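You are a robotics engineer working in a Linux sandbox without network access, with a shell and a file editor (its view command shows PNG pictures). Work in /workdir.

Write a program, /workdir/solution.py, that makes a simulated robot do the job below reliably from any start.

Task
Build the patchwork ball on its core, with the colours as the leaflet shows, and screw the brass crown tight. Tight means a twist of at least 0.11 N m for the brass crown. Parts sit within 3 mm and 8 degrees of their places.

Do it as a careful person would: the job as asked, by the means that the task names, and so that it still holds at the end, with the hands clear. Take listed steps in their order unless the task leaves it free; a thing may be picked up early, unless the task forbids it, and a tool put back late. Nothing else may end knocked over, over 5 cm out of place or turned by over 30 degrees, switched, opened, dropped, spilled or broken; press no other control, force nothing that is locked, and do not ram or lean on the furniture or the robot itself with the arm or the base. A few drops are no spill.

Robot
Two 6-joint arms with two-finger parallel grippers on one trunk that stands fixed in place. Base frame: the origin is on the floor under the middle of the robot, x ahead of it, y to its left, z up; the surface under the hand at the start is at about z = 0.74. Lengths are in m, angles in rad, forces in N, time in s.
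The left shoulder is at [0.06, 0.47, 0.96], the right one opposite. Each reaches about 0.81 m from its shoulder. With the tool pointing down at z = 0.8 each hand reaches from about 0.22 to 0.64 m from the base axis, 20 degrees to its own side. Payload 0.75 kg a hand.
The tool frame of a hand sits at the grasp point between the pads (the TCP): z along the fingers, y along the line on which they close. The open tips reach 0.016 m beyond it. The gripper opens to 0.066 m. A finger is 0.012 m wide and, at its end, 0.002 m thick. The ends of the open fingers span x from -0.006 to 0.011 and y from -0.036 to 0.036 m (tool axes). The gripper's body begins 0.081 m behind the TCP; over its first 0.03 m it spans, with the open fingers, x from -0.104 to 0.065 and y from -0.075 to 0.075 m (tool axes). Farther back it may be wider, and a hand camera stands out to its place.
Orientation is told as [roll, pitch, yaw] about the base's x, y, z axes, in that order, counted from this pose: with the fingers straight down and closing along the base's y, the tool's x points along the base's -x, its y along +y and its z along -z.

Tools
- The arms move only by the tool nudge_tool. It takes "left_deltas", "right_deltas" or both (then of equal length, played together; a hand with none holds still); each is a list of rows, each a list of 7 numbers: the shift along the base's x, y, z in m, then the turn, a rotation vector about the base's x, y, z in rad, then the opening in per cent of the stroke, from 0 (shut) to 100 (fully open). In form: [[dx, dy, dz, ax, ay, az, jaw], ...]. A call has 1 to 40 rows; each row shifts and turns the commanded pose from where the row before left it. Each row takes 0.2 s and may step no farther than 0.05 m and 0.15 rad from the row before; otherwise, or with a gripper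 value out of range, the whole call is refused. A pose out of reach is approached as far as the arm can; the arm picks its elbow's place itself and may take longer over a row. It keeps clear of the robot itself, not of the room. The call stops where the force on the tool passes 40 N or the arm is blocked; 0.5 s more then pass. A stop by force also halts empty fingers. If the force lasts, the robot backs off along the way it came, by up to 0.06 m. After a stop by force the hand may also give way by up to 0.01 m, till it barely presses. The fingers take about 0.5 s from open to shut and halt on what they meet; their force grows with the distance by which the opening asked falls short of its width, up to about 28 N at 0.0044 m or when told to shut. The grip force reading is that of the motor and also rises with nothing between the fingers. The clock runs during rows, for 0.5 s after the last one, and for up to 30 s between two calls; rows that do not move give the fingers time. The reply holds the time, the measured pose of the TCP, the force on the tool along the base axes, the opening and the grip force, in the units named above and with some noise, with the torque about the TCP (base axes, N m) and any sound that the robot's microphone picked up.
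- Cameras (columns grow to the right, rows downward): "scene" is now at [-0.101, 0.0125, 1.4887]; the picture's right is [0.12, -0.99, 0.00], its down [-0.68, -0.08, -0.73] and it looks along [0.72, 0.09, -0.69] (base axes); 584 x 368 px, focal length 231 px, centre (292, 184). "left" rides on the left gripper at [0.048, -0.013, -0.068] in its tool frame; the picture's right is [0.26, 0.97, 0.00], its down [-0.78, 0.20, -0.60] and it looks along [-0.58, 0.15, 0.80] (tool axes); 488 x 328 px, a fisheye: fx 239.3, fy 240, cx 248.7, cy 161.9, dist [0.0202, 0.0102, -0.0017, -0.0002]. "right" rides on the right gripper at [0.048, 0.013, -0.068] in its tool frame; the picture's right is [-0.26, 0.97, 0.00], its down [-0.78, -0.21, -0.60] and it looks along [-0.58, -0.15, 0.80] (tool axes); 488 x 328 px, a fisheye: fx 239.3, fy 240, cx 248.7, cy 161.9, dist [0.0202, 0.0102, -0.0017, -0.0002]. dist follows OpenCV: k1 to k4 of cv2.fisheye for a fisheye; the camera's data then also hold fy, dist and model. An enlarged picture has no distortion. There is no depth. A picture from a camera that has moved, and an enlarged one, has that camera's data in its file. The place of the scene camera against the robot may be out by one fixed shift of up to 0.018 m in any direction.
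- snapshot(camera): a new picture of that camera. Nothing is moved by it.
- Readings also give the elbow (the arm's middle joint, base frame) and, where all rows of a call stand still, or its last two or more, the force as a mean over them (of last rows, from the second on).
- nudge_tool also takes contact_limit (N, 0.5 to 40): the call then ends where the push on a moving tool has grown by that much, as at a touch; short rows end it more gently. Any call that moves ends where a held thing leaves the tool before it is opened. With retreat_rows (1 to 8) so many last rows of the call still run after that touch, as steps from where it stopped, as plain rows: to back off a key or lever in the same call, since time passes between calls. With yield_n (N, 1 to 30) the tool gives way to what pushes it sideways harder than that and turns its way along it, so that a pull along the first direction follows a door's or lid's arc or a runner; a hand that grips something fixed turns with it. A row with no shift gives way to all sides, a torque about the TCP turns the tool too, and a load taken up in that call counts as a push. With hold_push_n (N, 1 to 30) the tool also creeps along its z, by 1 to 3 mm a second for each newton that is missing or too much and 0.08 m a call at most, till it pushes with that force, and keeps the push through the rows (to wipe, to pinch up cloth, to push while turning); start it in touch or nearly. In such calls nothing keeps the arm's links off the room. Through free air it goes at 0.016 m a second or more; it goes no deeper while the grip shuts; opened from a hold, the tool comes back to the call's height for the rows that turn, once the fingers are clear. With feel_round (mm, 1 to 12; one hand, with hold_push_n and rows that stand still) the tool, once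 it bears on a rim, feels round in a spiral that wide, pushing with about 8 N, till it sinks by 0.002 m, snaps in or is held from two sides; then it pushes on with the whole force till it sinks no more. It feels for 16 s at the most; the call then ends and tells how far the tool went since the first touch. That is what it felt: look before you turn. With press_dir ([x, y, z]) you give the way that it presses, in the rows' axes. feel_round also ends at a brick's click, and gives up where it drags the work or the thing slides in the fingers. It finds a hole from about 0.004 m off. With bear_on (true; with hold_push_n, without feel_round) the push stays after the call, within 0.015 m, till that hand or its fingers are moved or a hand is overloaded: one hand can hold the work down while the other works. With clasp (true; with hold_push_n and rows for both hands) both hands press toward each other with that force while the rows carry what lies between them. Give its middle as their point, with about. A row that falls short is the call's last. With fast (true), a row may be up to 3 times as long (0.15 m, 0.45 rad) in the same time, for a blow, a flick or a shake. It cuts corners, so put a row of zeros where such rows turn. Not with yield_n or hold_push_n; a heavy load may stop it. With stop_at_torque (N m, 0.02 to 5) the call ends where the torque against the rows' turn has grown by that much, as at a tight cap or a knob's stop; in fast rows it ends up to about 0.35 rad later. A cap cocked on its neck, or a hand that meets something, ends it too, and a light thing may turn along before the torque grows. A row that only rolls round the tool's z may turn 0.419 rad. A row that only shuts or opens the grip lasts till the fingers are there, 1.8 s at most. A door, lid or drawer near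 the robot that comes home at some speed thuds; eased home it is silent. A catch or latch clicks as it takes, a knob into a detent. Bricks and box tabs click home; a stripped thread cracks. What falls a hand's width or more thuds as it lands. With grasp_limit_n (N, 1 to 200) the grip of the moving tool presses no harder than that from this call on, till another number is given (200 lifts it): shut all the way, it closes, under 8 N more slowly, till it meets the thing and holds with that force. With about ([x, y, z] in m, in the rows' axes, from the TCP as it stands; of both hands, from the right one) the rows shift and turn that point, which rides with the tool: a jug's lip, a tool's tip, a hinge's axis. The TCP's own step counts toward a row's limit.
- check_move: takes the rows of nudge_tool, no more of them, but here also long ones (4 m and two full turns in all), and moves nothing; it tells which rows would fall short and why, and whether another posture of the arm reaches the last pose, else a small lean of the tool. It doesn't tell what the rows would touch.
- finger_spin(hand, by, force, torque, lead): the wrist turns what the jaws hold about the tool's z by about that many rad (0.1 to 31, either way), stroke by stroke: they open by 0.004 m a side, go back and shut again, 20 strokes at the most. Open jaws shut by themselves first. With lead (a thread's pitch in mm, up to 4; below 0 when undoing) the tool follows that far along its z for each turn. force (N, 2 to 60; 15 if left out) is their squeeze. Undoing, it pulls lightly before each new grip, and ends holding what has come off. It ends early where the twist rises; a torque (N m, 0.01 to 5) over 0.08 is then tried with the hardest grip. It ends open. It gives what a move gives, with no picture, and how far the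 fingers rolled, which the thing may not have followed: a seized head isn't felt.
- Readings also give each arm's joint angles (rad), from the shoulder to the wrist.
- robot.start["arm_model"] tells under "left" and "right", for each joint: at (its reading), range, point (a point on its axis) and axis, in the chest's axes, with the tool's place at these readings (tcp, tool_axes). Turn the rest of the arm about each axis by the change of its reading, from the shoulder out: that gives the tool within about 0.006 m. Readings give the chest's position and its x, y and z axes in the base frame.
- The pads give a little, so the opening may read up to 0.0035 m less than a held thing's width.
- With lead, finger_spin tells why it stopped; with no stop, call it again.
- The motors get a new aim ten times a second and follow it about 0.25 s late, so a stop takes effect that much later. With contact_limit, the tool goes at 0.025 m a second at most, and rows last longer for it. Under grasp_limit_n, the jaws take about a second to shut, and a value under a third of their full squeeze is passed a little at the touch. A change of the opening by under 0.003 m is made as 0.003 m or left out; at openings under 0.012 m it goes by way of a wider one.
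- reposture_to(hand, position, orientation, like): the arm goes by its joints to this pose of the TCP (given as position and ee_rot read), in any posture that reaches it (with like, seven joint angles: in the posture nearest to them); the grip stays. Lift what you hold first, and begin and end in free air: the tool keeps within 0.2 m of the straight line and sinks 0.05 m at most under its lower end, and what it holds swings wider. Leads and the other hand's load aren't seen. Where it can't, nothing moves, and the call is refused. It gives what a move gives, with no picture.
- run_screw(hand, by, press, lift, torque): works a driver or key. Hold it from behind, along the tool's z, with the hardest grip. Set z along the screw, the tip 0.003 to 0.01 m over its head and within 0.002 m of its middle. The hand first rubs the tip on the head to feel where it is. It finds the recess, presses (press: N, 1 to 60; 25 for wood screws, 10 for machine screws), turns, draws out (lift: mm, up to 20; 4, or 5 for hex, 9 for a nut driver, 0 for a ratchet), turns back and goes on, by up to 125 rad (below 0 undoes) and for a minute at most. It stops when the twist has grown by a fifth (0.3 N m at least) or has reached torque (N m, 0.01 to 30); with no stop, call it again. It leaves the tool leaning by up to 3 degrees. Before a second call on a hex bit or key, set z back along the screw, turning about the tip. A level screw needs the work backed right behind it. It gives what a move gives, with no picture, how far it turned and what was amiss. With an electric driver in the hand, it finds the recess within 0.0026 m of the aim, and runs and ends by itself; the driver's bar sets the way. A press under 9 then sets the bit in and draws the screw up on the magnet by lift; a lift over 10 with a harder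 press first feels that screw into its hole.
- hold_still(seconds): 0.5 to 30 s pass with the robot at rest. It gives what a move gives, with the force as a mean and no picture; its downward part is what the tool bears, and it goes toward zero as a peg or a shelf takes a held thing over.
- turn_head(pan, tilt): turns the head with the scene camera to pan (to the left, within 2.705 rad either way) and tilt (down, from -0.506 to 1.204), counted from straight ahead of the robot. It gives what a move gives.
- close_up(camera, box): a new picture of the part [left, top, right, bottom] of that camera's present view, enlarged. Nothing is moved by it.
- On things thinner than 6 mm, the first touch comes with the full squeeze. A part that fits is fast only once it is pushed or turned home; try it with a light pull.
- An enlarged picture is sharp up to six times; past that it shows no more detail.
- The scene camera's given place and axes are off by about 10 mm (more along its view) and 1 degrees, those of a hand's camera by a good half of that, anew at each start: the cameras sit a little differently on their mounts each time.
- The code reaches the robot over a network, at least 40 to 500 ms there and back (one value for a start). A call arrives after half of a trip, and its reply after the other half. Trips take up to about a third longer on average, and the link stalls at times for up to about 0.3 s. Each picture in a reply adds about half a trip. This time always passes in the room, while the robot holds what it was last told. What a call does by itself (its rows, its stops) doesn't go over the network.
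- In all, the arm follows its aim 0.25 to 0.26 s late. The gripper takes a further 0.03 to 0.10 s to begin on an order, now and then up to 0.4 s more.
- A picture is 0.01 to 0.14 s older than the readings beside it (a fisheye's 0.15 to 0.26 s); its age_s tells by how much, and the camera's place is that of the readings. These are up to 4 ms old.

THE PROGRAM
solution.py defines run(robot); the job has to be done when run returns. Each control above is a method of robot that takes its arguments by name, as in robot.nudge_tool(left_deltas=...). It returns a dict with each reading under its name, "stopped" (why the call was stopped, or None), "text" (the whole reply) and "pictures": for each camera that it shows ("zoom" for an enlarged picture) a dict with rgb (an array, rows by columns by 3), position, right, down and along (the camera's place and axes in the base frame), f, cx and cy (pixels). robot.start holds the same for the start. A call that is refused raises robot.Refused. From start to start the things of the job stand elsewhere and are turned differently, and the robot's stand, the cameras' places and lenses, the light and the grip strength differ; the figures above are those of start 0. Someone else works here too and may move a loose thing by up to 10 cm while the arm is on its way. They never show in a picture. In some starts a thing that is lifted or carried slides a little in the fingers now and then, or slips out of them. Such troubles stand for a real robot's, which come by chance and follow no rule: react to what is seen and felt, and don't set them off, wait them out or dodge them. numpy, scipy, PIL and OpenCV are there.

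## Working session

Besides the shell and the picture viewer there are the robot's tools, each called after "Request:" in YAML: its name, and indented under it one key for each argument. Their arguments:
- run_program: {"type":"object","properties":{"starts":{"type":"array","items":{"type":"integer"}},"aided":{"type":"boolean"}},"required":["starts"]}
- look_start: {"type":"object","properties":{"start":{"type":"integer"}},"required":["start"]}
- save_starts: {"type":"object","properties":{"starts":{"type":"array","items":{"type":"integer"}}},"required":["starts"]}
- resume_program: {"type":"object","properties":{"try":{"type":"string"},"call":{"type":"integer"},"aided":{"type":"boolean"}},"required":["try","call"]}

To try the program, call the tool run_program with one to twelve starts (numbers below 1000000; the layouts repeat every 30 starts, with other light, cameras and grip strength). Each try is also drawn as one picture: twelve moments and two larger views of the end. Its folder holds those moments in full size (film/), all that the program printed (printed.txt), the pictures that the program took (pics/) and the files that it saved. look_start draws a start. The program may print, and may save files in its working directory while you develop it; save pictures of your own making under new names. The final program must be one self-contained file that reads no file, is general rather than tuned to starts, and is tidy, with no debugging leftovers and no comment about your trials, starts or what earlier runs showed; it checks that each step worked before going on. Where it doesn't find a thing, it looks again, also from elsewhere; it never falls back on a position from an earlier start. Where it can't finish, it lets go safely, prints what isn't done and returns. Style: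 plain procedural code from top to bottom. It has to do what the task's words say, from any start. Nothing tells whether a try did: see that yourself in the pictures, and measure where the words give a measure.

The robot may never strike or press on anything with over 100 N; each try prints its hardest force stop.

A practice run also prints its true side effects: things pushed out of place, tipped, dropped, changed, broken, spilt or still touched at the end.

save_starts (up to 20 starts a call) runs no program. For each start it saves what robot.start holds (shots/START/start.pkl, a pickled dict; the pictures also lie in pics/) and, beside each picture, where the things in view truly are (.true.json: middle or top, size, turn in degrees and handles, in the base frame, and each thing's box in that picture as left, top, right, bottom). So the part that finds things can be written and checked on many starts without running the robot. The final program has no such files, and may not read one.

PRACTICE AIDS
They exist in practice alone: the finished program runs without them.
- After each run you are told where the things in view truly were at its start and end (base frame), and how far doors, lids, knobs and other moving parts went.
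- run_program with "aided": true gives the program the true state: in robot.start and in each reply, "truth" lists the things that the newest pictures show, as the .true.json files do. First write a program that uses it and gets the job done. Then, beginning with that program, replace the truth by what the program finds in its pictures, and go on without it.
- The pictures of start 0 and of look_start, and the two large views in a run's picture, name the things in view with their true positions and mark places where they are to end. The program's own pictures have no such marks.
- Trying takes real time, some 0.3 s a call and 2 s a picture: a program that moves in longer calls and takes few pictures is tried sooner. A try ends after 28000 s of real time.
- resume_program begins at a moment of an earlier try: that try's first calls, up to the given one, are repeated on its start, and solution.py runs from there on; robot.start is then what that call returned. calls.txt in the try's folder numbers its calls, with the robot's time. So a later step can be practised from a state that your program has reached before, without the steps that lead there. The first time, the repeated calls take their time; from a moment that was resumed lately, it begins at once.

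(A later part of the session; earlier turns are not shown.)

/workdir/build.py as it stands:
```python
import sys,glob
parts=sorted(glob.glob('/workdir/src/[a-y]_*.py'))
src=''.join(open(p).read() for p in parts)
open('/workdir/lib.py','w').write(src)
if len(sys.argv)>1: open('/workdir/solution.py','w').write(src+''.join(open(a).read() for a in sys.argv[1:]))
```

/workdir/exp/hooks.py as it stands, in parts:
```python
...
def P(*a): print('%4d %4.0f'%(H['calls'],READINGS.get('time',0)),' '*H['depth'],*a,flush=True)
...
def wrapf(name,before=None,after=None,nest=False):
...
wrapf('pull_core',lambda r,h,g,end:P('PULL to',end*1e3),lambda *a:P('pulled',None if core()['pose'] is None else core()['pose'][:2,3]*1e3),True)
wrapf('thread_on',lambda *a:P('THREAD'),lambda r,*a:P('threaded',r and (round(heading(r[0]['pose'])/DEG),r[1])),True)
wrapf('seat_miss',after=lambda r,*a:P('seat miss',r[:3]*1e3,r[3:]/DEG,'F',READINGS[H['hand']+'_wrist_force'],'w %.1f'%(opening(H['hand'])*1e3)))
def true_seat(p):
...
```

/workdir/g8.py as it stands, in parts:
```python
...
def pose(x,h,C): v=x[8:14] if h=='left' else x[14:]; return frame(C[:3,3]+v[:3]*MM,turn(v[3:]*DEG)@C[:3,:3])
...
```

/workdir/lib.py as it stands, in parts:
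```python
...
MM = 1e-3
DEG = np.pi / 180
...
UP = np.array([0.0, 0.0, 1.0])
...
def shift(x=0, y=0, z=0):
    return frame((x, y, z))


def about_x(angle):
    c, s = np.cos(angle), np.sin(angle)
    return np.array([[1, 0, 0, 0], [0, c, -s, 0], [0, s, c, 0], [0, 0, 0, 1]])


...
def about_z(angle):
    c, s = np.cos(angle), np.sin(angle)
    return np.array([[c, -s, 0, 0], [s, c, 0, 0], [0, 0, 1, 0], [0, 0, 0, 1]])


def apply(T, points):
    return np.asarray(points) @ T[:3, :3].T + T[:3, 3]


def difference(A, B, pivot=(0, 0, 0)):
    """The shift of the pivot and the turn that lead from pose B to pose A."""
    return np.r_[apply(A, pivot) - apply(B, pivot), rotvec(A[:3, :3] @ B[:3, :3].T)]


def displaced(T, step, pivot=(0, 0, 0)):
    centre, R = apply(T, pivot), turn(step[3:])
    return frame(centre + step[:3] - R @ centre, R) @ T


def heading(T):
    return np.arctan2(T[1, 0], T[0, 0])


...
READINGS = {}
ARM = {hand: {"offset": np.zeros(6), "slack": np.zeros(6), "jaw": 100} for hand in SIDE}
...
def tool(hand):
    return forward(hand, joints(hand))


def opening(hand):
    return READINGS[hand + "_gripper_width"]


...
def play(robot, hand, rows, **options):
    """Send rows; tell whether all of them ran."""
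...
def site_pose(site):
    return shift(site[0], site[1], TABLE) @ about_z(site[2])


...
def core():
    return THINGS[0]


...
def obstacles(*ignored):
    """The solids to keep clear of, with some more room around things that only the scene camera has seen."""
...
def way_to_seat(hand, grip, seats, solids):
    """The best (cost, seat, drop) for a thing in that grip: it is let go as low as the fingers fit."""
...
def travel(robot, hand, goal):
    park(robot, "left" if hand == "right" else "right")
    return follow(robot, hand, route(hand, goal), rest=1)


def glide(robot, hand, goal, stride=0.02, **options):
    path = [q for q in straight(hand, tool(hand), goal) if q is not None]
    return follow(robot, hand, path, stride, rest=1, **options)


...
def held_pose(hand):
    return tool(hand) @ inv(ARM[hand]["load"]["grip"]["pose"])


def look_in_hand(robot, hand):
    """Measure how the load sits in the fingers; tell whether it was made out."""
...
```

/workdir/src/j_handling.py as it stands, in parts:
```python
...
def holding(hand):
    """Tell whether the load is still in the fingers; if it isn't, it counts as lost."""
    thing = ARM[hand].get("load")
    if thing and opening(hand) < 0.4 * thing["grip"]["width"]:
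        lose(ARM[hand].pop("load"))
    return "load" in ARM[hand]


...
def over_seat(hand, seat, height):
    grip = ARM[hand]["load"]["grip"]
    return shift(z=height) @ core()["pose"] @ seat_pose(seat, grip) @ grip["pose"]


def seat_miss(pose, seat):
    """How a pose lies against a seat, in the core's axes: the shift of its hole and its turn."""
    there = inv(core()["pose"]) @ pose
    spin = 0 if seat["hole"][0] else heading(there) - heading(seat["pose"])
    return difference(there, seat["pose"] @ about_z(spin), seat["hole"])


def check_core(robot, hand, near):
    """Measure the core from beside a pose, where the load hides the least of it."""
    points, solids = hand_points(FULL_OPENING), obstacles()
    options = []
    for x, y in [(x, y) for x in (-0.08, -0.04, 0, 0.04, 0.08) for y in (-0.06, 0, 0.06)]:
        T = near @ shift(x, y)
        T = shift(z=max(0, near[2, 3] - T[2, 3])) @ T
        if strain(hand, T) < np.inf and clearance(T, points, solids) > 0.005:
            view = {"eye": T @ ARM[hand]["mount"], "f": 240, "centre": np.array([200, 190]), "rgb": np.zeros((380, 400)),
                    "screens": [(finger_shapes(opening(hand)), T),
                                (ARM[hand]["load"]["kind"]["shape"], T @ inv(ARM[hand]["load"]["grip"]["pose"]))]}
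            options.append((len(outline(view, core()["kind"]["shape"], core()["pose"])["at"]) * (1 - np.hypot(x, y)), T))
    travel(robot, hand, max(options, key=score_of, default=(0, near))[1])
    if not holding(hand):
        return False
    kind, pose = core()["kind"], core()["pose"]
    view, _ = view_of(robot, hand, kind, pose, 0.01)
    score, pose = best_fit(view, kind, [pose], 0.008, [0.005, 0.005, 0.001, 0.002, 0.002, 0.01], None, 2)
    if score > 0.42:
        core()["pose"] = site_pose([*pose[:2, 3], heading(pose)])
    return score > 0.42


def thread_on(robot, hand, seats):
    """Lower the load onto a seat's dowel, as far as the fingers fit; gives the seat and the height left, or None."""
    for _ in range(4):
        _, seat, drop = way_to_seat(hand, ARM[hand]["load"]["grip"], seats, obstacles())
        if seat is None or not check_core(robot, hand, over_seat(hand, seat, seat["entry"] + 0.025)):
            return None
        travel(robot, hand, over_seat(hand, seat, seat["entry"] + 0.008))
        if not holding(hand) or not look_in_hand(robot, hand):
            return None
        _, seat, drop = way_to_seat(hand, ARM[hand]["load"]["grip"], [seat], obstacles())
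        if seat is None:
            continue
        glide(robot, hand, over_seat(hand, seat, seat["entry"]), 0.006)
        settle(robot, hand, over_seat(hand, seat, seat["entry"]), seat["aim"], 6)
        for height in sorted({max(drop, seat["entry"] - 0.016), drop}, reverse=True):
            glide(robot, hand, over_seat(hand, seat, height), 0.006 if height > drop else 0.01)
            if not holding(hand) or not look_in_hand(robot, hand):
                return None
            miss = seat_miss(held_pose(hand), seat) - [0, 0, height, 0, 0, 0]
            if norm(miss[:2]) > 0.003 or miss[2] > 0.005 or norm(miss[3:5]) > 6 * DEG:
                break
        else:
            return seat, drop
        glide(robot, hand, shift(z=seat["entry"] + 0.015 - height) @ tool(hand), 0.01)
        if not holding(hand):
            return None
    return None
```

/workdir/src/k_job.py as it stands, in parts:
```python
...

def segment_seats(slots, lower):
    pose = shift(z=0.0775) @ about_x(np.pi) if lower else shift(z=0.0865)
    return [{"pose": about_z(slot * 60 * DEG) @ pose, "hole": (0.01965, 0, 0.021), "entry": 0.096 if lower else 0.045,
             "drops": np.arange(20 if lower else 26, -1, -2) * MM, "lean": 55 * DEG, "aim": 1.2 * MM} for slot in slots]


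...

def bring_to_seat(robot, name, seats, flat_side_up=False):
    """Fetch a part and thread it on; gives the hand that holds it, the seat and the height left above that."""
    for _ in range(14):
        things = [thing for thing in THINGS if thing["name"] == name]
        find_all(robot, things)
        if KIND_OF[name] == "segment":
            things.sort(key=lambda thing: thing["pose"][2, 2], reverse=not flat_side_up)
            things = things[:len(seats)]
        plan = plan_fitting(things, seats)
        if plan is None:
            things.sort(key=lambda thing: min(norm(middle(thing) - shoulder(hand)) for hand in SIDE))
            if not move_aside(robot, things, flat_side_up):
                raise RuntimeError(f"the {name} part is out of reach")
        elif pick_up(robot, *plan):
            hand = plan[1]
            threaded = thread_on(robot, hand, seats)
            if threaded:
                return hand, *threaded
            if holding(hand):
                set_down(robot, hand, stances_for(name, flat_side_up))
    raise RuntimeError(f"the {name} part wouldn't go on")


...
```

```bash
cd /workdir; python3 - <<'EOF'
import re
p='src/j_handling.py'; s=open(p).read()
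i=s.index('def thread_on(')
s=s[:i]+'''def stir(robot, hand, point, step, radius):
    """Shift a point of the load a little while the wrist makes it circle, so that a hole slips over its dowel."""
    start = tool(hand)
    lever, pivot = point - apply(start, -0.1998 * UP), apply(inv(start), point)
    poses = [start]
    for k in range(1, 13):
        aside = np.r_[step[:2], 0] + radius * min(1, (12 - k) / 2) * about_z(k * 60 * DEG)[:3, 0]
        poses.append(displaced(start, np.r_[aside + UP * step[2] * k / 12, np.cross(lever, aside) / (lever @ lever)], pivot))
    poses.append(poses[-1])
    return play(robot, hand, [difference(b, a).tolist() + [ARM[hand]["jaw"]] for a, b in zip(poses, poses[1:])])


def feel_in(robot, hand, seat, aim):
    """Stir the load down onto the tip of its dowel; tell whether it sank over it."""
    asked = np.inf
    for _ in range(14):
        miss = seat_miss(held_pose(hand), seat)[:3] - [*aim, seat["entry"]]
        asked = min(asked, miss[2])
        if miss[2] < -seat["bite"] or miss[2] - asked > 0.008:
            break
        aside = -0.7 * miss[:2] * (miss[2] > 0.001)
        step = core()["pose"][:3, :3] @ [*aside, -0.003]
        if not stir(robot, hand, apply(held_pose(hand), seat["hole"]), step, 0.003 + 0.2 * (miss[2] - asked)):
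            break
        asked -= 0.003
    if not holding(hand) or not look_in_hand(robot, hand):
        return False
    miss = seat_miss(held_pose(hand), seat)
    return miss[2] < seat["entry"] - 0.6 * seat["bite"] and norm(miss[:2]) < 0.004


def thread_on(robot, hand, seats):
    """Lower the load onto a seat's dowel, as far as the fingers fit; gives the seat and the height left, or None."""
    for aim in np.array([(0, 0), (0, 0), (1.5, 0), (-1, 1.5), (-1, -1.5)]) * MM:
        _, seat, drop = way_to_seat(hand, ARM[hand]["load"]["grip"], seats, obstacles())
        if seat is None or not check_core(robot, hand, over_seat(hand, seat, seat["entry"] + 0.03)):
            return None
        travel(robot, hand, over_seat(hand, seat, seat["entry"] + 0.02))
        if not holding(hand) or not look_in_hand(robot, hand):
            return None
        _, seat, drop = way_to_seat(hand, ARM[hand]["load"]["grip"], [seat], obstacles())
        if seat is None:
            continue
        glide(robot, hand, over_seat(hand, seat, seat["entry"] + 0.006), 0.006)
        if feel_in(robot, hand, seat, aim):
            for _ in range(4):
                height = seat_miss(held_pose(hand), seat)[2]
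                goal = max(drop, height - 0.015)
                if height < drop + 0.003 or not glide(robot, hand, over_seat(hand, seat, goal), 0.005):
                    break
                if seat_miss(held_pose(hand), seat)[2] > goal + 0.008:
                    break
            return seat, seat_miss(held_pose(hand), seat)[2]
        if not holding(hand):
            return None
        glide(robot, hand, shift(z=0.025) @ tool(hand), 0.008)
    return None
'''
open(p,'w').write(s)
p='src/k_job.py'; s=open(p).read()
i=s.index('def segment_seats('); j=s.index('def bring_to_seat(')
s=s[:i]+'''# hole: its mouth in the part's frame; entry: how high over the seat it meets the dowel's tip; bite: how far beyond
# that it surely is on; drops: the heights at which the part may be let go; lean: how far the hand may lean

def segment_seats(slots, lower):
    if lower:
        seat = {"pose": shift(z=0.0775) @ about_x(np.pi), "hole": (0.01965, 0, 0.042), "entry": 0.0917,
                "drops": np.arange(68, 43, -4) * MM}
    else:
        seat = {"pose": shift(z=0.0865), "hole": (0.01965, 0, 0), "entry": 0.0407, "drops": np.arange(26, 3, -2) * MM}
    return [dict(seat, pose=about_z(slot * 60 * DEG) @ seat["pose"], bite=0.005, lean=55 * DEG) for slot in slots]


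def ring_seats():
    return [{"pose": shift(z=0.0775) @ about_z(angle * DEG), "hole": (0, 0, 0), "entry": 0.0497, "bite": 0.005,
             "drops": [0.039], "lean": 7 * DEG} for angle in range(30, 360, 60)]


def crown_seats():
    return [{"pose": shift(z=0.1285) @ about_z(angle * DEG), "hole": (0, 0, 0), "entry": 0.011, "bite": 0.002,
             "drops": [0.008], "lean": 4 * DEG} for angle in range(0, 360, 45)]


'''+s[j:]
open(p,'w').write(s)
s=open('src/j_handling.py').read()
s=s.replace('''    if score > 0.42:
        core()["pose"] = site_pose([*pose[:2, 3], heading(pose)])
    return score > 0.42''','''    if score > 0.33:
        core()["pose"] = site_pose([*pose[:2, 3], heading(pose)])
    return score > 0.33''')
open('src/j_handling.py','w').write(s)
s=open('exp/hooks.py').read()
s=s.replace('''wrapf('seat_miss',after=lambda r,*a:P('seat miss',r[:3]*1e3,r[3:]/DEG,'F',READINGS[H['hand']+'_wrist_force'],'w %.1f'%(opening(H['hand'])*1e3)))''',
'''def before_feel(r,h,seat,aim): H['trace']=[]
def after_feel(ok,r,h,seat,aim): P('feel',ok,*H['trace']); H['trace']=[]
wrapf('feel_in',before_feel,after_feel)
wrapf('seat_miss',after=lambda r,T,seat:H.setdefault('trace',[]).append('%.1f,%.1f|%.0f(%.0f)'%(r[0]*1e3,r[1]*1e3,(r[2]-seat['entry'])*1e3,READINGS[H['hand']+'_wrist_force'][2])))''')
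s=s.replace("lambda r,*a:P('threaded',r and (round(heading(r[0]['pose'])/DEG),r[1]))","lambda r,*a:P('threaded',r and (round(heading(r[0]['pose'])/DEG),round(r[1]*1e3)),*dict.fromkeys(H.get('trace',[])))")
open('exp/hooks.py','w').write(s)
EOF
python3 build.py exp/hooks.py; export OMP_NUM_THREADS=1; (timeout 560 python3 mock.py "range(0,30,2)" > m0.txt 2>&1 &) ; timeout 560 python3 mock.py "range(1,30,2)" > m1.txt 2>&1; sleep 5; cat m0.txt m1.txt | sort -n
```

```text
0 23s (bluL0) pullR24>44,0 pullL24>29,0 | redL0/52 redL0/52 bluL0/52 bluL0/56 creL0/52 creL0/52 (rinR14) rinR0/39 bluL0/26 bluR45/4 creR24/10 creR0/26 redR0/24 redR0/24 (croL45) croL0/8
1 24s (croL0) pullL29>68,17 pullL34>59,6 pullL24>44,1 pullL24>29,0 | redL0/52 redL0/52 bluL0/52 bluL0/52 creL0/52 creL0/52 rinR0/39 bluR24/4 bluR30/4 creR24/10 creR24/26 redR0/24 redR0/24 croL0/8
2 24s (creR0) pullR25>48,-12 pullR24>36,-5 pullL24>28,0 | redL0/52 redL0/52 bluL0/52 bluL0/52 creL0/52 creL0/52 (rinR24) rinR0/39 bluR24/4 bluR24/4 creR24/10 creR0/24 redR0/24 redL14/26 (croL40) croL0/8
3 27s (creL0) pullR24>41,-7 pullR24>29,0 | redL0/52 redL0/56 bluL0/52 bluL0/52 creL0/52 creL0/52 (rinR45) rinR0/39 bluL0/26 (bluR54*) bluR0/26 creR24/10 creL0/26 redR0/24 redL24/26 (croL45) croL0/8
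4 22s (croR0) (creR0) pullR29>45,-7 pullR24>32,-1 pullL24>29,0 | redL0/52 redL0/56 bluL0/52 (bluL14) bluL29/60 creL0/52 creL0/52 rinR0/39 bluR24/4 bluR9/24 creR24/10 creR0/24 redR0/24 redR0/24 croR0/8
5 18s pullR24>29,0 | redL0/52 redL24/44 bluL19/44 (bluL30) bluL29/60 creL0/52 creL0/52 rinR0/39 bluR30/22 (bluR24*) bluR0/26 creR0/24 creR0/20 redR0/24 redR0/24 FAIL the crown part is out of reach
6 29s (bluL0) (redR0) pullL40>49,8 pullL24>34,4 pullL24>29,0 | redL0/52 redL0/56 bluL0/52 bluL0/52 creL0/52 creL0/52 (rinR19) rinR0/39 bluL0/26 (bluR39) bluR0/26 creR24/10 creR4/20 redR0/24 redR0/24 (croL14) croL0/8
7 28s (redL0) pullR25>36,-2 pullL24>29,0 | redL0/52 redL0/52 bluL0/52 bluL0/52 creL0/52 creL0/52 (rinR30) rinR0/39 bluR24/4 bluR24/4 creR24/10 creR9/24 redL0/24 redR0/24 (croL24) croL0/8
8 29s (redL0) (creR0) (redL0) pullL24>40,5 pullL24>29,0 | redL0/52 redL0/52 bluL0/52 bluL0/52 creL0/52 creL0/52 (rinR19) rinR0/39 bluR24/4 bluL45/22 creR0/24 (creR45) creR0/24 redL0/24 redL0/24 (croL45) croL0/8
9 24s (croL0) (bluR0) pullL34>47,7 pullL24>33,1 pullL24>29,0 | redL0/52 redL0/52 bluL0/52 bluL0/52 creL0/52 creL0/52 (rinR40) rinR0/39 bluR24/4 bluR0/26 creR4/26 creR34/26 redR0/24 redR0/24 croL0/8
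10 24s (bluR0) pullL24>29,0 | redL0/52 redL0/52 bluL0/52 bluL0/52 creL0/52 creL0/52 rinR0/39 bluR24/4 (bluR50*) bluR24/4 creR24/10 creR0/26 redR0/24 redR0/24 (croR40) croR0/8
11 25s (creR0) pullR29>50,-11 pullR24>35,-7 pullL24>27,0 | redL0/52 redL0/52 bluL0/52 bluL0/52 creL0/52 creL4/52 rinR0/39 bluR24/4 bluR24/4 creR24/10 creR0/26 redR0/24 redR0/24 (croL34) croL0/8
12 25s (bluR0) pullR29>44,-4 pullL24>29,0 | redL0/52 redL0/52 bluL0/52 bluL0/56 creL0/52 creL0/52 rinR0/39 bluR24/4 bluR24/4 creR24/10 creR34/26 redR0/24 redR0/24 (croR10) croR0/8
13 26s pullL24>29,0 | redL0/52 redL0/52 bluL0/52 bluL0/52 creL0/52 creL0/52 (rinR34) rinR0/39 bluR24/4 bluR24/4 creR0/26 creR24/26 redR0/24 redR0/24 (croL4) croL0/8
14 26s (bluR0) pullR29>43,-5 pullL24>29,0 | redL0/52 redL0/52 bluL0/52 bluL0/52 creL0/52 creL0/52 rinR0/39 bluR0/26 bluR0/24 creR24/10 (creR40) creR24/10 redR0/24 redR0/24 (croL30) croL0/8
15 28s (bluL0) (redL0) (creR0) pullL34>57,4 pullL25>42,3 pullL24>29,0 | redL0/52 redL0/52 bluL0/52 bluL0/52 creL0/52 creL0/52 (rinR24) rinR0/39 bluL0/26 bluL0/26 creR24/10 creR0/26 redL0/24 redR0/24 croL0/8
16 28s (redL0) (bluR0) pullL24>38,1 pullL24>29,0 | redL0/52 redL0/52 bluL0/52 bluL0/52 creL0/52 creL0/52 (rinR19) rinR0/39 bluR24/4 bluR0/26 creR24/10 creR24/10 redL0/24 redR0/24 (croL45) croL0/8
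17 23s (redL0) pullL24>32,0 pullL24>29,0 | redL0/52 redL9/48 bluL9/48 bluL14/52 creL0/52 creL0/52 (rinR19) rinR0/39 bluR24/4 (bluL40*) bluL24/4 creR24/10 (creR35) creR0/26 redL0/24 redR0/24 croL0/8
18 27s pullL24>30,-2 pullL24>28,0 | redL0/52 redL0/52 bluL0/52 bluL0/52 creL0/52 creL0/52 rinR4/39 bluR24/4 bluR0/24 creR0/26 (creR40) creR24/10 redR0/24 redR0/24 (croL45) croL0/8
19 31s (redL0) pullL24>42,4 pullL24>29,0 | redL0/52 redL0/52 bluL0/52 bluL0/52 creL0/52 creL0/52 (rinR30) rinR0/39 bluR24/4 (bluL60) bluL24/4 creR24/10 creR0/26 redL0/24 redR0/24 (croL14) croL0/8
20 28s (bluL4) (creR0) pullL34>52,4 pullL24>36,0 pullL24>29,0 | redL0/52 redL0/52 bluL0/52 bluL0/52 creL0/52 creL0/52 rinR4/39 bluL24/4 bluL0/26 creR24/10 creR0/24 redR0/24 redR10/26 (croL24) croL0/8
21 27s (redL0) (bluR0) pullL29>45,7 pullL24>31,1 pullL24>29,0 | redL0/52 redL0/52 bluL0/52 bluL0/52 creL0/52 creL0/52 (rinR24) rinR0/39 bluR24/4 bluR0/26 creR24/10 creR0/26 redL0/24 redR0/24 (croL35) croL0/8
22 27s (creL0) pullL24>46,14 pullL24>33,7 pullL24>29,0 | redL0/52 redL0/52 bluL0/52 bluL0/52 creL0/52 creL0/52 (rinR19) rinR0/39 bluR24/4 (bluR40) bluR24/4 creL0/26 creR0/26 redR0/24 redL4/26 (croL50) croL0/8
23 22s (bluL0) pullL24>36,3 pullL24>29,0 | redL0/52 redL0/52 bluL0/52 bluL0/52 creL0/52 creL0/56 rinR4/39 bluR24/4 bluL24/4 creL35/26 (creR50*) creR0/24 redR0/24 redR0/24 (croL45) croL0/8
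24 21s (bluR0) pullR25>39,-4 pullL24>29,0 | redL0/52 redL0/52 bluL0/52 bluL0/52 creL0/52 creL0/52 rinR0/39 bluR24/4 (bluR40*) bluR0/26 creR15/20 (creR45*) creR0/24 redR0/24 redR0/24 (croL24) croL0/8
25 18s pullR24>38,-5 pullR24>29,0 | redL9/52 (redL24) (redL1*) redL24/60 bluL30/52 (bluL40) bluL27/60 creL0/52 creL14/52 rinR0/39 bluR24/4 bluR0/26 creR24/10 creR24/10 redR0/24 (redR40*) redR0/24 croR0/8
26 22s (creR0) pullL24>40,3 pullL24>29,0 | redL0/52 redL0/52 bluL0/52 bluL0/56 creL0/52 creL0/52 (rinR19) rinR0/39 bluR0/26 bluR35/22 creR24/10 creR0/26 redR0/24 redR0/24 (croL10) croL0/8
27 24s (redR34) (creL4) pullL34>63,13 (bluR0) | redL29/44 (redL0) redL24/60 (bluL0) bluL24/60 (bluL0) (bluL24) (bluL24) (bluL24) (bluL24) (bluL24) (bluL24) (bluL24) (bluL24) (bluL24) (bluL24) (bluL24) (bluL24) (bluL24) FAIL the blue part wouldn't go on
29 21s pullL24>29,0 | redL0/52 redL0/52 bluL0/52 bluL0/56 creL0/52 creL0/52 (rinR24) rinR0/39 bluR24/4 bluR40/22 creR24/10 creR0/20 redR0/24 redR0/24 (croL34) croL0/8
```

Request:
run_program:
  starts: [29,0,13]
  aided: true

```text
start 29: the program ran to its end; ended at 627 s after 321 calls; force stops 0; side effects: none; picture: runs/026_start29/film.png
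truly, at the start (base frame, m): ball core stand middle [0.432, 0.063, 0.81], turned -138.0 degrees; red ball segment middle [0.384, 0.304, 0.773], turned -166.0 degrees; blue ball segment middle [0.491, 0.249, 0.773], turned -166.0 degrees; cream ball segment middle [0.364, 0.382, 0.773], turned -166.0 degrees; red ball segment middle [0.451, 0.404, 0.773], turned -166.0 degrees; blue ball segment middle [0.471, 0.327, 0.773], turned -166.0 degrees; cream ball segment middle [0.404, 0.227, 0.773], turned -166.0 degrees; blue ball segment middle [0.64, -0.045, 0.761], turned 1.0 degrees; cream ball segment middle [0.547, -0.137, 0.761], turned -5.0 degrees; red ball segment middle [0.422, -0.069, 0.761], turned 13.0 degrees; blue ball segment middle [0.594, -0.262, 0.761], turned -45.0 degrees; cream ball segment middle [0.534, -0.431, 0.761], turned 104.0 degrees; red ball segment middle [0.47, -0.211, 0.761], turned -95.0 degrees; gold braid ring middle [0.665, -0.15, 0.768], turned -90.0 degrees; brass crown middle [0.594, 0.04, 0.756], turned -95.0 degrees; segment peg board middle [0.441, 0.319, 0.757], turned -76.0 degrees
truly, at the end (base frame, m): ball core stand middle [0.312, 0.007, 0.81], turned -138.0 degrees; red ball segment middle [0.287, -0.015, 0.797], turned -140.0 degrees; blue ball segment middle [0.319, -0.026, 0.797], turned -78.0 degrees; cream ball segment middle [0.343, -0.004, 0.797], turned -19.0 degrees; red ball segment middle [0.337, 0.028, 0.797], turned 40.0 degrees; blue ball segment middle [0.306, 0.039, 0.797], turned 100.0 degrees; cream ball segment middle [0.281, 0.018, 0.797], turned 159.0 degrees; blue ball segment middle [0.637, -0.024, 0.761], turned 41.0 degrees; cream ball segment middle [0.547, -0.137, 0.761], turned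 -5.0 degrees; red ball segment middle [0.422, -0.069, 0.761], turned 13.0 degrees; blue ball segment middle [0.287, -0.015, 0.849], turned -138.0 degrees; cream ball segment middle [0.534, -0.431, 0.761], turned 104.0 degrees; red ball segment middle [0.47, -0.211, 0.761], turned -95.0 degrees; gold braid ring middle [0.311, 0.007, 0.823], turned -136.0 degrees; brass crown middle [0.594, 0.04, 0.756], turned -95.0 degrees; ring rest middle [0.665, -0.15, 0.752], turned -90.0 degrees
 568   #85 any_way_up n36 0.12 [ 4.7 22.1  0.8] [   0.1    0.  -149.1]
 284  568   #86 any_way_up n36 0.16 [20.6 31.1  1.2] [-0.1  0.  -1.9]
 284  568  grip False w 55.8/39.3
 292  575  found [('blue', [585, -56])]
 292  575  TAKE blue right at [585.4 -56.2 755.1] lean 25 cost 0.7 q [ 0.7  1.1  0.8 -0.1  0.8  0.2]
 294  583   #87 look_at n3 0.62 [-2.2 -0.3  3.1] [0.5 1.  0.4]
 299  591   settle [-1.3  1.  -3.4] 3 [-0.2  1.  -0.7] 0.5
 300  592  grip True w 40.8/41.6
 301  592  !! nudge_tool [('stopped', 'stopped in row 7 (right hand): the held thing left the tool; the commanded pose is now the measured one')]
 309  600  found [('blue', [620, -40])]
 309  600  TAKE blue right at [620.6 -40.6 755.3] lean 36 cost 2.7 q [ 0.7  1.1  0.8 -0.3  0.6  0.4]
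 311  609   #88 look_at n3 0.64 [-2.4 -0.3  2.5] [-0.3  1.6  2.1]
 316  617   settle [-0.9  0.4 -2.2] 3 [ 1.  -0.9  1.4] 0.2
 319  621  grip False w 66.0/43.4
 319  621  TAKE blue right at [618.2 -41.  757.8] lean 39 cost 0.8 q [ 0.8  1.1  0.8 -0.6  0.7 -2.2]
 321  627   #89 look_at n3 0.24 [17.7  7.2 -1.1] [ 1.  -0.8 -0.1]
 321  627   #90 any_way_up n36 0.53 [18.8 14.2  0.8] [   0.1   -0.6 -139.3]
 321  627   #91 any_way_up n36 0.21 [ 6.  -2.4  0.1] [  0.2  -0.  166.3]
 321  627   #92 any_way_up n36 0.24 [15.2 19.3 -0.4] [ 0.1  0.2 29.8]
 321  627   #93 any_way_up n36 0.33 [19.3 12.9  0.7] [  0.9  -0.3 -79.1]
 321  627   #94 any_way_up n36 0.31 [17.6 16.5 -0. ] [ -0.4  -0.5 156.5]
 321  627  grip False w 55.0/39.3
Traceback (most recent call last):
  File "solution.py", line 1642, in run
    try: G.get('experiment',real_run)(Proxy(robot))
         ~~~~~~~~~~~~~~~~~~~~~~~~~~~~^^^^^^^^^^^^^^
  File "solution.py", line 1540, in run
    build_layer(robot, ("blue", "cream", "red"), False)
    ~~~~~~~~~~~^^^^^^^^^^^^^^^^^^^^^^^^^^^^^^^^^^^^^^^^
  File "solution.py", line 1531, in build_layer
    taken = fit_part(robot, name, seats, lower)
  File "solution.py", line 1635, in g
    P('=====',name,a[1] if len(a)>1 else ''); r=f(*a,**k); taken.append(r['pose'] if isinstance(r,dict) else None); checkpoint(); return r
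                                                ~^^^^^^^^
  File "solution.py", line 1466, in fit_part
    hand, seat, drop = bring_to_seat(robot, name, seats, flat_side_up)
                       ~~~~~~~~~~~~~^^^^^^^^^^^^^^^^^^^^^^^^^^^^^^^^^^
  File "solution.py", line 1434, in bring_to_seat
    raise RuntimeError(f"the {name} part is out of reach")
RuntimeError: the blue part is out of reach
 321  627  END

start 0: the program ran to its end; ended at 1127 s after 590 calls; force stops 0; side effects: none; picture: runs/026_start0/film.png
truly, at the start (base frame, m): ball core stand middle [0.546, -0.087, 0.81], turned 14.0 degrees; red ball segment middle [0.427, 0.257, 0.773], turned 175.0 degrees; blue ball segment middle [0.509, 0.169, 0.773], turned 175.0 degrees; cream ball segment middle [0.434, 0.336, 0.773], turned 175.0 degrees; red ball segment middle [0.523, 0.328, 0.773], turned 175.0 degrees; blue ball segment middle [0.516, 0.249, 0.773], turned 175.0 degrees; cream ball segment middle [0.419, 0.177, 0.773], turned 175.0 degrees; blue ball segment middle [0.425, 0.038, 0.761], turned 168.0 degrees; cream ball segment middle [0.529, -0.417, 0.761], turned 131.0 degrees; red ball segment middle [0.331, -0.238, 0.761], turned -31.0 degrees; blue ball segment middle [0.671, -0.129, 0.761], turned -141.0 degrees; cream ball segment middle [0.533, -0.253, 0.761], turned 88.0 degrees; red ball segment middle [0.425, -0.118, 0.761], turned 101.0 degrees; gold braid ring middle [0.675, -0.263, 0.768], turned -90.0 degrees; brass crown middle [0.668, 0.083, 0.756], turned -57.0 degrees; segment peg board middle [0.485, 0.251, 0.757], turned -95.0 degrees
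truly, at the end (base frame, m): ball core stand middle [0.353, 0.007, 0.81], turned 13.0 degrees; red ball segment middle [0.386, 0.015, 0.797], turned 14.0 degrees; blue ball segment middle [0.345, -0.025, 0.797], turned -106.0 degrees; cream ball segment middle [0.33, 0.031, 0.797], turned 134.0 degrees; red ball segment middle [0.321, -0.001, 0.797], turned -165.0 degrees; blue ball segment middle [0.363, 0.039, 0.797], turned 73.0 degrees; cream ball segment middle [0.376, -0.017, 0.797], turned -47.0 degrees; blue ball segment middle [0.386, 0.015, 0.849], turned 15.0 degrees; cream ball segment middle [0.363, 0.039, 0.849], turned 74.0 degrees; red ball segment middle [0.412, -0.279, 0.761], turned 180.0 degrees; blue ball segment middle [0.322, 0.0, 0.849], turned -166.0 degrees; cream ball segment middle [0.344, -0.024, 0.849], turned -106.0 degrees; red ball segment middle [0.425, -0.118, 0.761], turned 101.0 degrees; gold braid ring middle [0.353, 0.008, 0.823], turned -110.0 degrees; brass crown middle [0.668, 0.083, 0.756], turned -57.0 degrees; ring rest middle [0.675, -0.263, 0.752], turned -89.0 degrees
9 1065   #145 look_at n3 0.64 [ 0.3  0.1 -0.7] [-0.   0.   0.2]
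 549 1065  TAKE red right at [ 412.7 -279.7  757.4] lean 0 cost 0.2 q [ 0.5  0.5  1.9 -0.   0.7 -2.1]
 551 1069   #146 look_at n3 0.63 [ 0.1 -0.1  0.8] [0.3 0.1 0. ]
 554 1074   settle [-0.4  1.3 -2.9] 1 [-0.8 -0.3 -0.8] 0.2
 555 1075  grip True w 44.9/45.7
 557 1078  #147 look_in_hand n1 0.66 [-0.5 -0.5 -0.1] [-0.3  0.   0.2]
 557 1078  SET DOWN
 559 1081   settle [ 0.8  1.1 -0.3] 0 [ 0.8  1.1 -0.3] 0.3
 562 1084   #148 look_at n3 0.65 [ 0.   0.3 -0.8] [ 0.2 -0.2  0.2]
 562 1084  TAKE red right at [ 411.3 -280.8  757.4] lean 0 cost 0.2 q [ 0.5  0.5  1.9 -0.   0.7 -2.1]
 564 1087   #149 look_at n3 0.63 [ 0.1 -0.5  0.4] [0.2 0.1 0.1]
 567 1092   settle [-0.3  0.8 -2.4] 1 [-0.6  0.9 -1.3] 0.2
 568 1094  grip True w 44.9/45.7
 570 1096  #150 look_in_hand n1 0.65 [-1.  2. -1.] [0.3 0.3 0.5]
 570 1096  SET DOWN
 572 1100   settle [-0.2  0.4 -0.3] 0 [-0.2  0.4 -0.3] 0.3
 575 1104   #151 look_at n3 0.65 [ 0.5 -0.4 -0.8] [ 0.2 -0.3 -0.5]
 575 1104  TAKE red right at [ 412.7 -280.7  757.5] lean 0 cost 0.2 q [ 0.5  0.5  1.9 -0.   0.7 -2.1]
 577 1108   #152 look_at n3 0.63 [-0.1  0.1  0.8] [ 0.4  0.1 -0. ]
 582 1115   settle [-0.1  0.8 -2.8] 3 [-0.3  1.4  0. ] 0.2
 583 1117  grip True w 45.0/45.7
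 585 1119  #153 look_in_hand n1 0.65 [-1.1  2.2 -0.4] [-1.1 -0.   0.5]
 585 1119  SET DOWN
 587 1122   settle [-0.1 -1.5 -0.1] 0 [-0.1 -1.5 -0.1] 0.7
 590 1126   #154 look_at n3 0.65 [ 0.4  0.2 -0.3] [-0.1 -0.3  0.1]
Traceback (most recent call last):
  File "solution.py", line 1642, in run
    try: G.get('experiment',real_run)(Proxy(robot))
         ~~~~~~~~~~~~~~~~~~~~~~~~~~~~^^^^^^^^^^^^^^
  File "solution.py", line 1540, in run
    build_layer(robot, ("blue", "cream", "red"), False)
    ~~~~~~~~~~~^^^^^^^^^^^^^^^^^^^^^^^^^^^^^^^^^^^^^^^^
  File "solution.py", line 1531, in build_layer
    taken = fit_part(robot, name, seats, lower)
  File "solution.py", line 1635, in g
    P('=====',name,a[1] if len(a)>1 else ''); r=f(*a,**k); taken.append(r['pose'] if isinstance(r,dict) else None); checkpoint(); return r
                                                ~^^^^^^^^
  File "solution.py", line 1466, in fit_part
    hand, seat, drop = bring_to_seat(robot, name, seats, flat_side_up)
                       ~~~~~~~~~~~~~^^^^^^^^^^^^^^^^^^^^^^^^^^^^^^^^^^
  File "solution.py", line 1442, in bring_to_seat
    raise RuntimeError(f"the {name} part wouldn't go on")
RuntimeError: the red part wouldn't go on
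 590 1126  END

start 13: the program ran to its end; ended at 583 s after 262 calls; force stops 0; side effects: none; picture: runs/026_start13/film.png
truly, at the start (base frame, m): ball core stand middle [0.44, -0.035, 0.81], turned 140.0 degrees; red ball segment middle [0.422, 0.186, 0.773], turned -163.0 degrees; blue ball segment middle [0.532, 0.136, 0.773], turned -163.0 degrees; cream ball segment middle [0.399, 0.263, 0.773], turned -163.0 degrees; red ball segment middle [0.485, 0.289, 0.773], turned -163.0 degrees; blue ball segment middle [0.508, 0.213, 0.773], turned -163.0 degrees; cream ball segment middle [0.446, 0.11, 0.773], turned -163.0 degrees; blue ball segment middle [0.427, -0.484, 0.761], turned 98.0 degrees; cream ball segment middle [0.447, -0.174, 0.761], turned 81.0 degrees; red ball segment middle [0.383, -0.342, 0.761], turned 74.0 degrees; blue ball segment middle [0.594, -0.208, 0.761], turned 143.0 degrees; cream ball segment middle [0.602, -0.086, 0.761], turned 86.0 degrees; red ball segment middle [0.632, -0.502, 0.761], turned -72.0 degrees; gold braid ring middle [0.726, -0.254, 0.768], turned -76.0 degrees; brass crown middle [0.649, 0.332, 0.756], turned -73.0 degrees; segment peg board middle [0.479, 0.204, 0.757], turned -73.0 degrees
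truly, at the end (base frame, m): ball core stand middle [0.35, 0.008, 0.81], turned 142.0 degrees; red ball segment middle [0.319, -0.004, 0.797], turned -157.0 degrees; blue ball segment middle [0.354, 0.041, 0.839], turned 84.0 degrees; cream ball segment middle [0.323, 0.029, 0.797], turned 142.0 degrees; red ball segment middle [0.379, 0.023, 0.797], turned 33.0 degrees; blue ball segment middle [0.345, -0.024, 0.797], turned -98.0 degrees; cream ball segment middle [0.376, -0.012, 0.797], turned -36.0 degrees; blue ball segment middle [0.427, -0.484, 0.761], turned 98.0 degrees; cream ball segment middle [0.447, -0.174, 0.761], turned 81.0 degrees; red ball segment middle [0.383, -0.342, 0.761], turned 74.0 degrees; blue ball segment middle [0.594, -0.208, 0.761], turned 143.0 degrees; cream ball segment middle [0.602, -0.086, 0.761], turned 86.0 degrees; red ball segment middle [0.632, -0.502, 0.761], turned -72.0 degrees; gold braid ring middle [0.349, 0.008, 0.861], turned 115.0 degrees; brass crown middle [0.649, 0.332, 0.756], turned -73.0 degrees
.4,0.5|-33(4) -0.5,0.5|-36(4)
 214  487  #56 INSPECT ok | TRUE cream r 34 az 0 z 57 yaw 0 tilt 180
 214  487  CHECKPOINT 7
 214  487  ===== fit_part ring
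 214  487  TAKE ring right at [ 728.8 -245.7  771.9] lean 34 cost 0.0 q [0.3 1.1 0.8 0.3 0.7 2.6]
 217  498   #57 look_at n3 0.75 [-1.4 -0.6 -0.8] [ 0.4 -1.  -0.5]
 220  503   settle [ 0.7 -0.1 -3.4] 1 [ 0.1 -1.1 -1. ] 0.2
 221  505  grip True w 33.2/33.2
 223  507  #58 look_in_hand n1 0.73 [ 1.6 -0.3 -1.3] [0.2 1.1 0.2]
 223  507  SET DOWN
 226  523   settle [-0.2 -0.9 -1.7] 0 [-0.2 -0.9 -1.7] 0.2
 229  526   #59 look_at n3 0.68 [-0.1  0.4 -1.7] [ 0.2 -0.5  9.7]
 229  526  TAKE ring right at [ 528.1 -366.8  745.6] lean 0 cost 0.0 q [ 0.1  0.7  1.5  0.   0.9 -0. ]
 231  532   #60 look_at n3 0.73 [ 1.9 -0.2  1.7] [-0.3  0.2  9.9]
 234  538   settle [ 1.1 -1.6 -0.8] 1 [ 0.1 -1.   0.2] 0.2
 235  539  grip True w 32.0/33.2
 237  542  #61 look_in_hand n1 0.74 [-1.  -0.  -0.3] [-0.2 -1.2  0. ]
 237  542  THREAD
 239  546   #62 check_core n1 0.53 [ 0.1  0.2 -0.1] [-0.  -0.1  0.3]
 241  549   #63 look_in_hand n1 0.71 [ 0.  -0.2  0.1] [-0.3  0.4 -0.1]
 247  564   #64 look_in_hand n1 0.72 [-0.   0.1 -0.2] [ 0.3 -0.3 -0.2]
 247  564   feel True 3.9,-3.0|8(3) -1.4,-2.3|2(1) -1.4,0.9|-0(1) 0.4,-1.1|-3(1) 0.5,-0.7|-6(2) 0.6,-0.8|-6(2)
 251  570  threaded (-150, 42) 0.6,-0.8|-6(2) 1.8,0.5|-7(2) 2.2,0.2|-7(7) 1.5,0.4|-7(8) 1.5,0.4|-8(10)
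 254  573  #65 INSPECT None | TRUE ball  r 0 az -22 z 70 yaw 0 tilt 0
 262  580  found [('ring', 'MISSING')]
Traceback (most recent call last):
  File "solution.py", line 1642, in run
    try: G.get('experiment',real_run)(Proxy(robot))
         ~~~~~~~~~~~~~~~~~~~~~~~~~~~~^^^^^^^^^^^^^^
  File "solution.py", line 1539, in run
    fit_part(robot, "ring", ring_seats())
    ~~~~~~~~^^^^^^^^^^^^^^^^^^^^^^^^^^^^^
  File "solution.py", line 1635, in g
    P('=====',name,a[1] if len(a)>1 else ''); r=f(*a,**k); taken.append(r['pose'] if isinstance(r,dict) else None); checkpoint(); return r
                                                ~^^^^^^^^
  File "solution.py", line 1466, in fit_part
    hand, seat, drop = bring_to_seat(robot, name, seats, flat_side_up)
                       ~~~~~~~~~~~~~^^^^^^^^^^^^^^^^^^^^^^^^^^^^^^^^^^
  File "solution.py", line 1426, in bring_to_seat
    find_all(robot, things)
    ~~~~~~~~^^^^^^^^^^^^^^^
  File "solution.py", line 1301, in find_all
    raise RuntimeError(f"the {lost[0]} part can't be found")
RuntimeError: the ring part can't be found
 262  580  END
```

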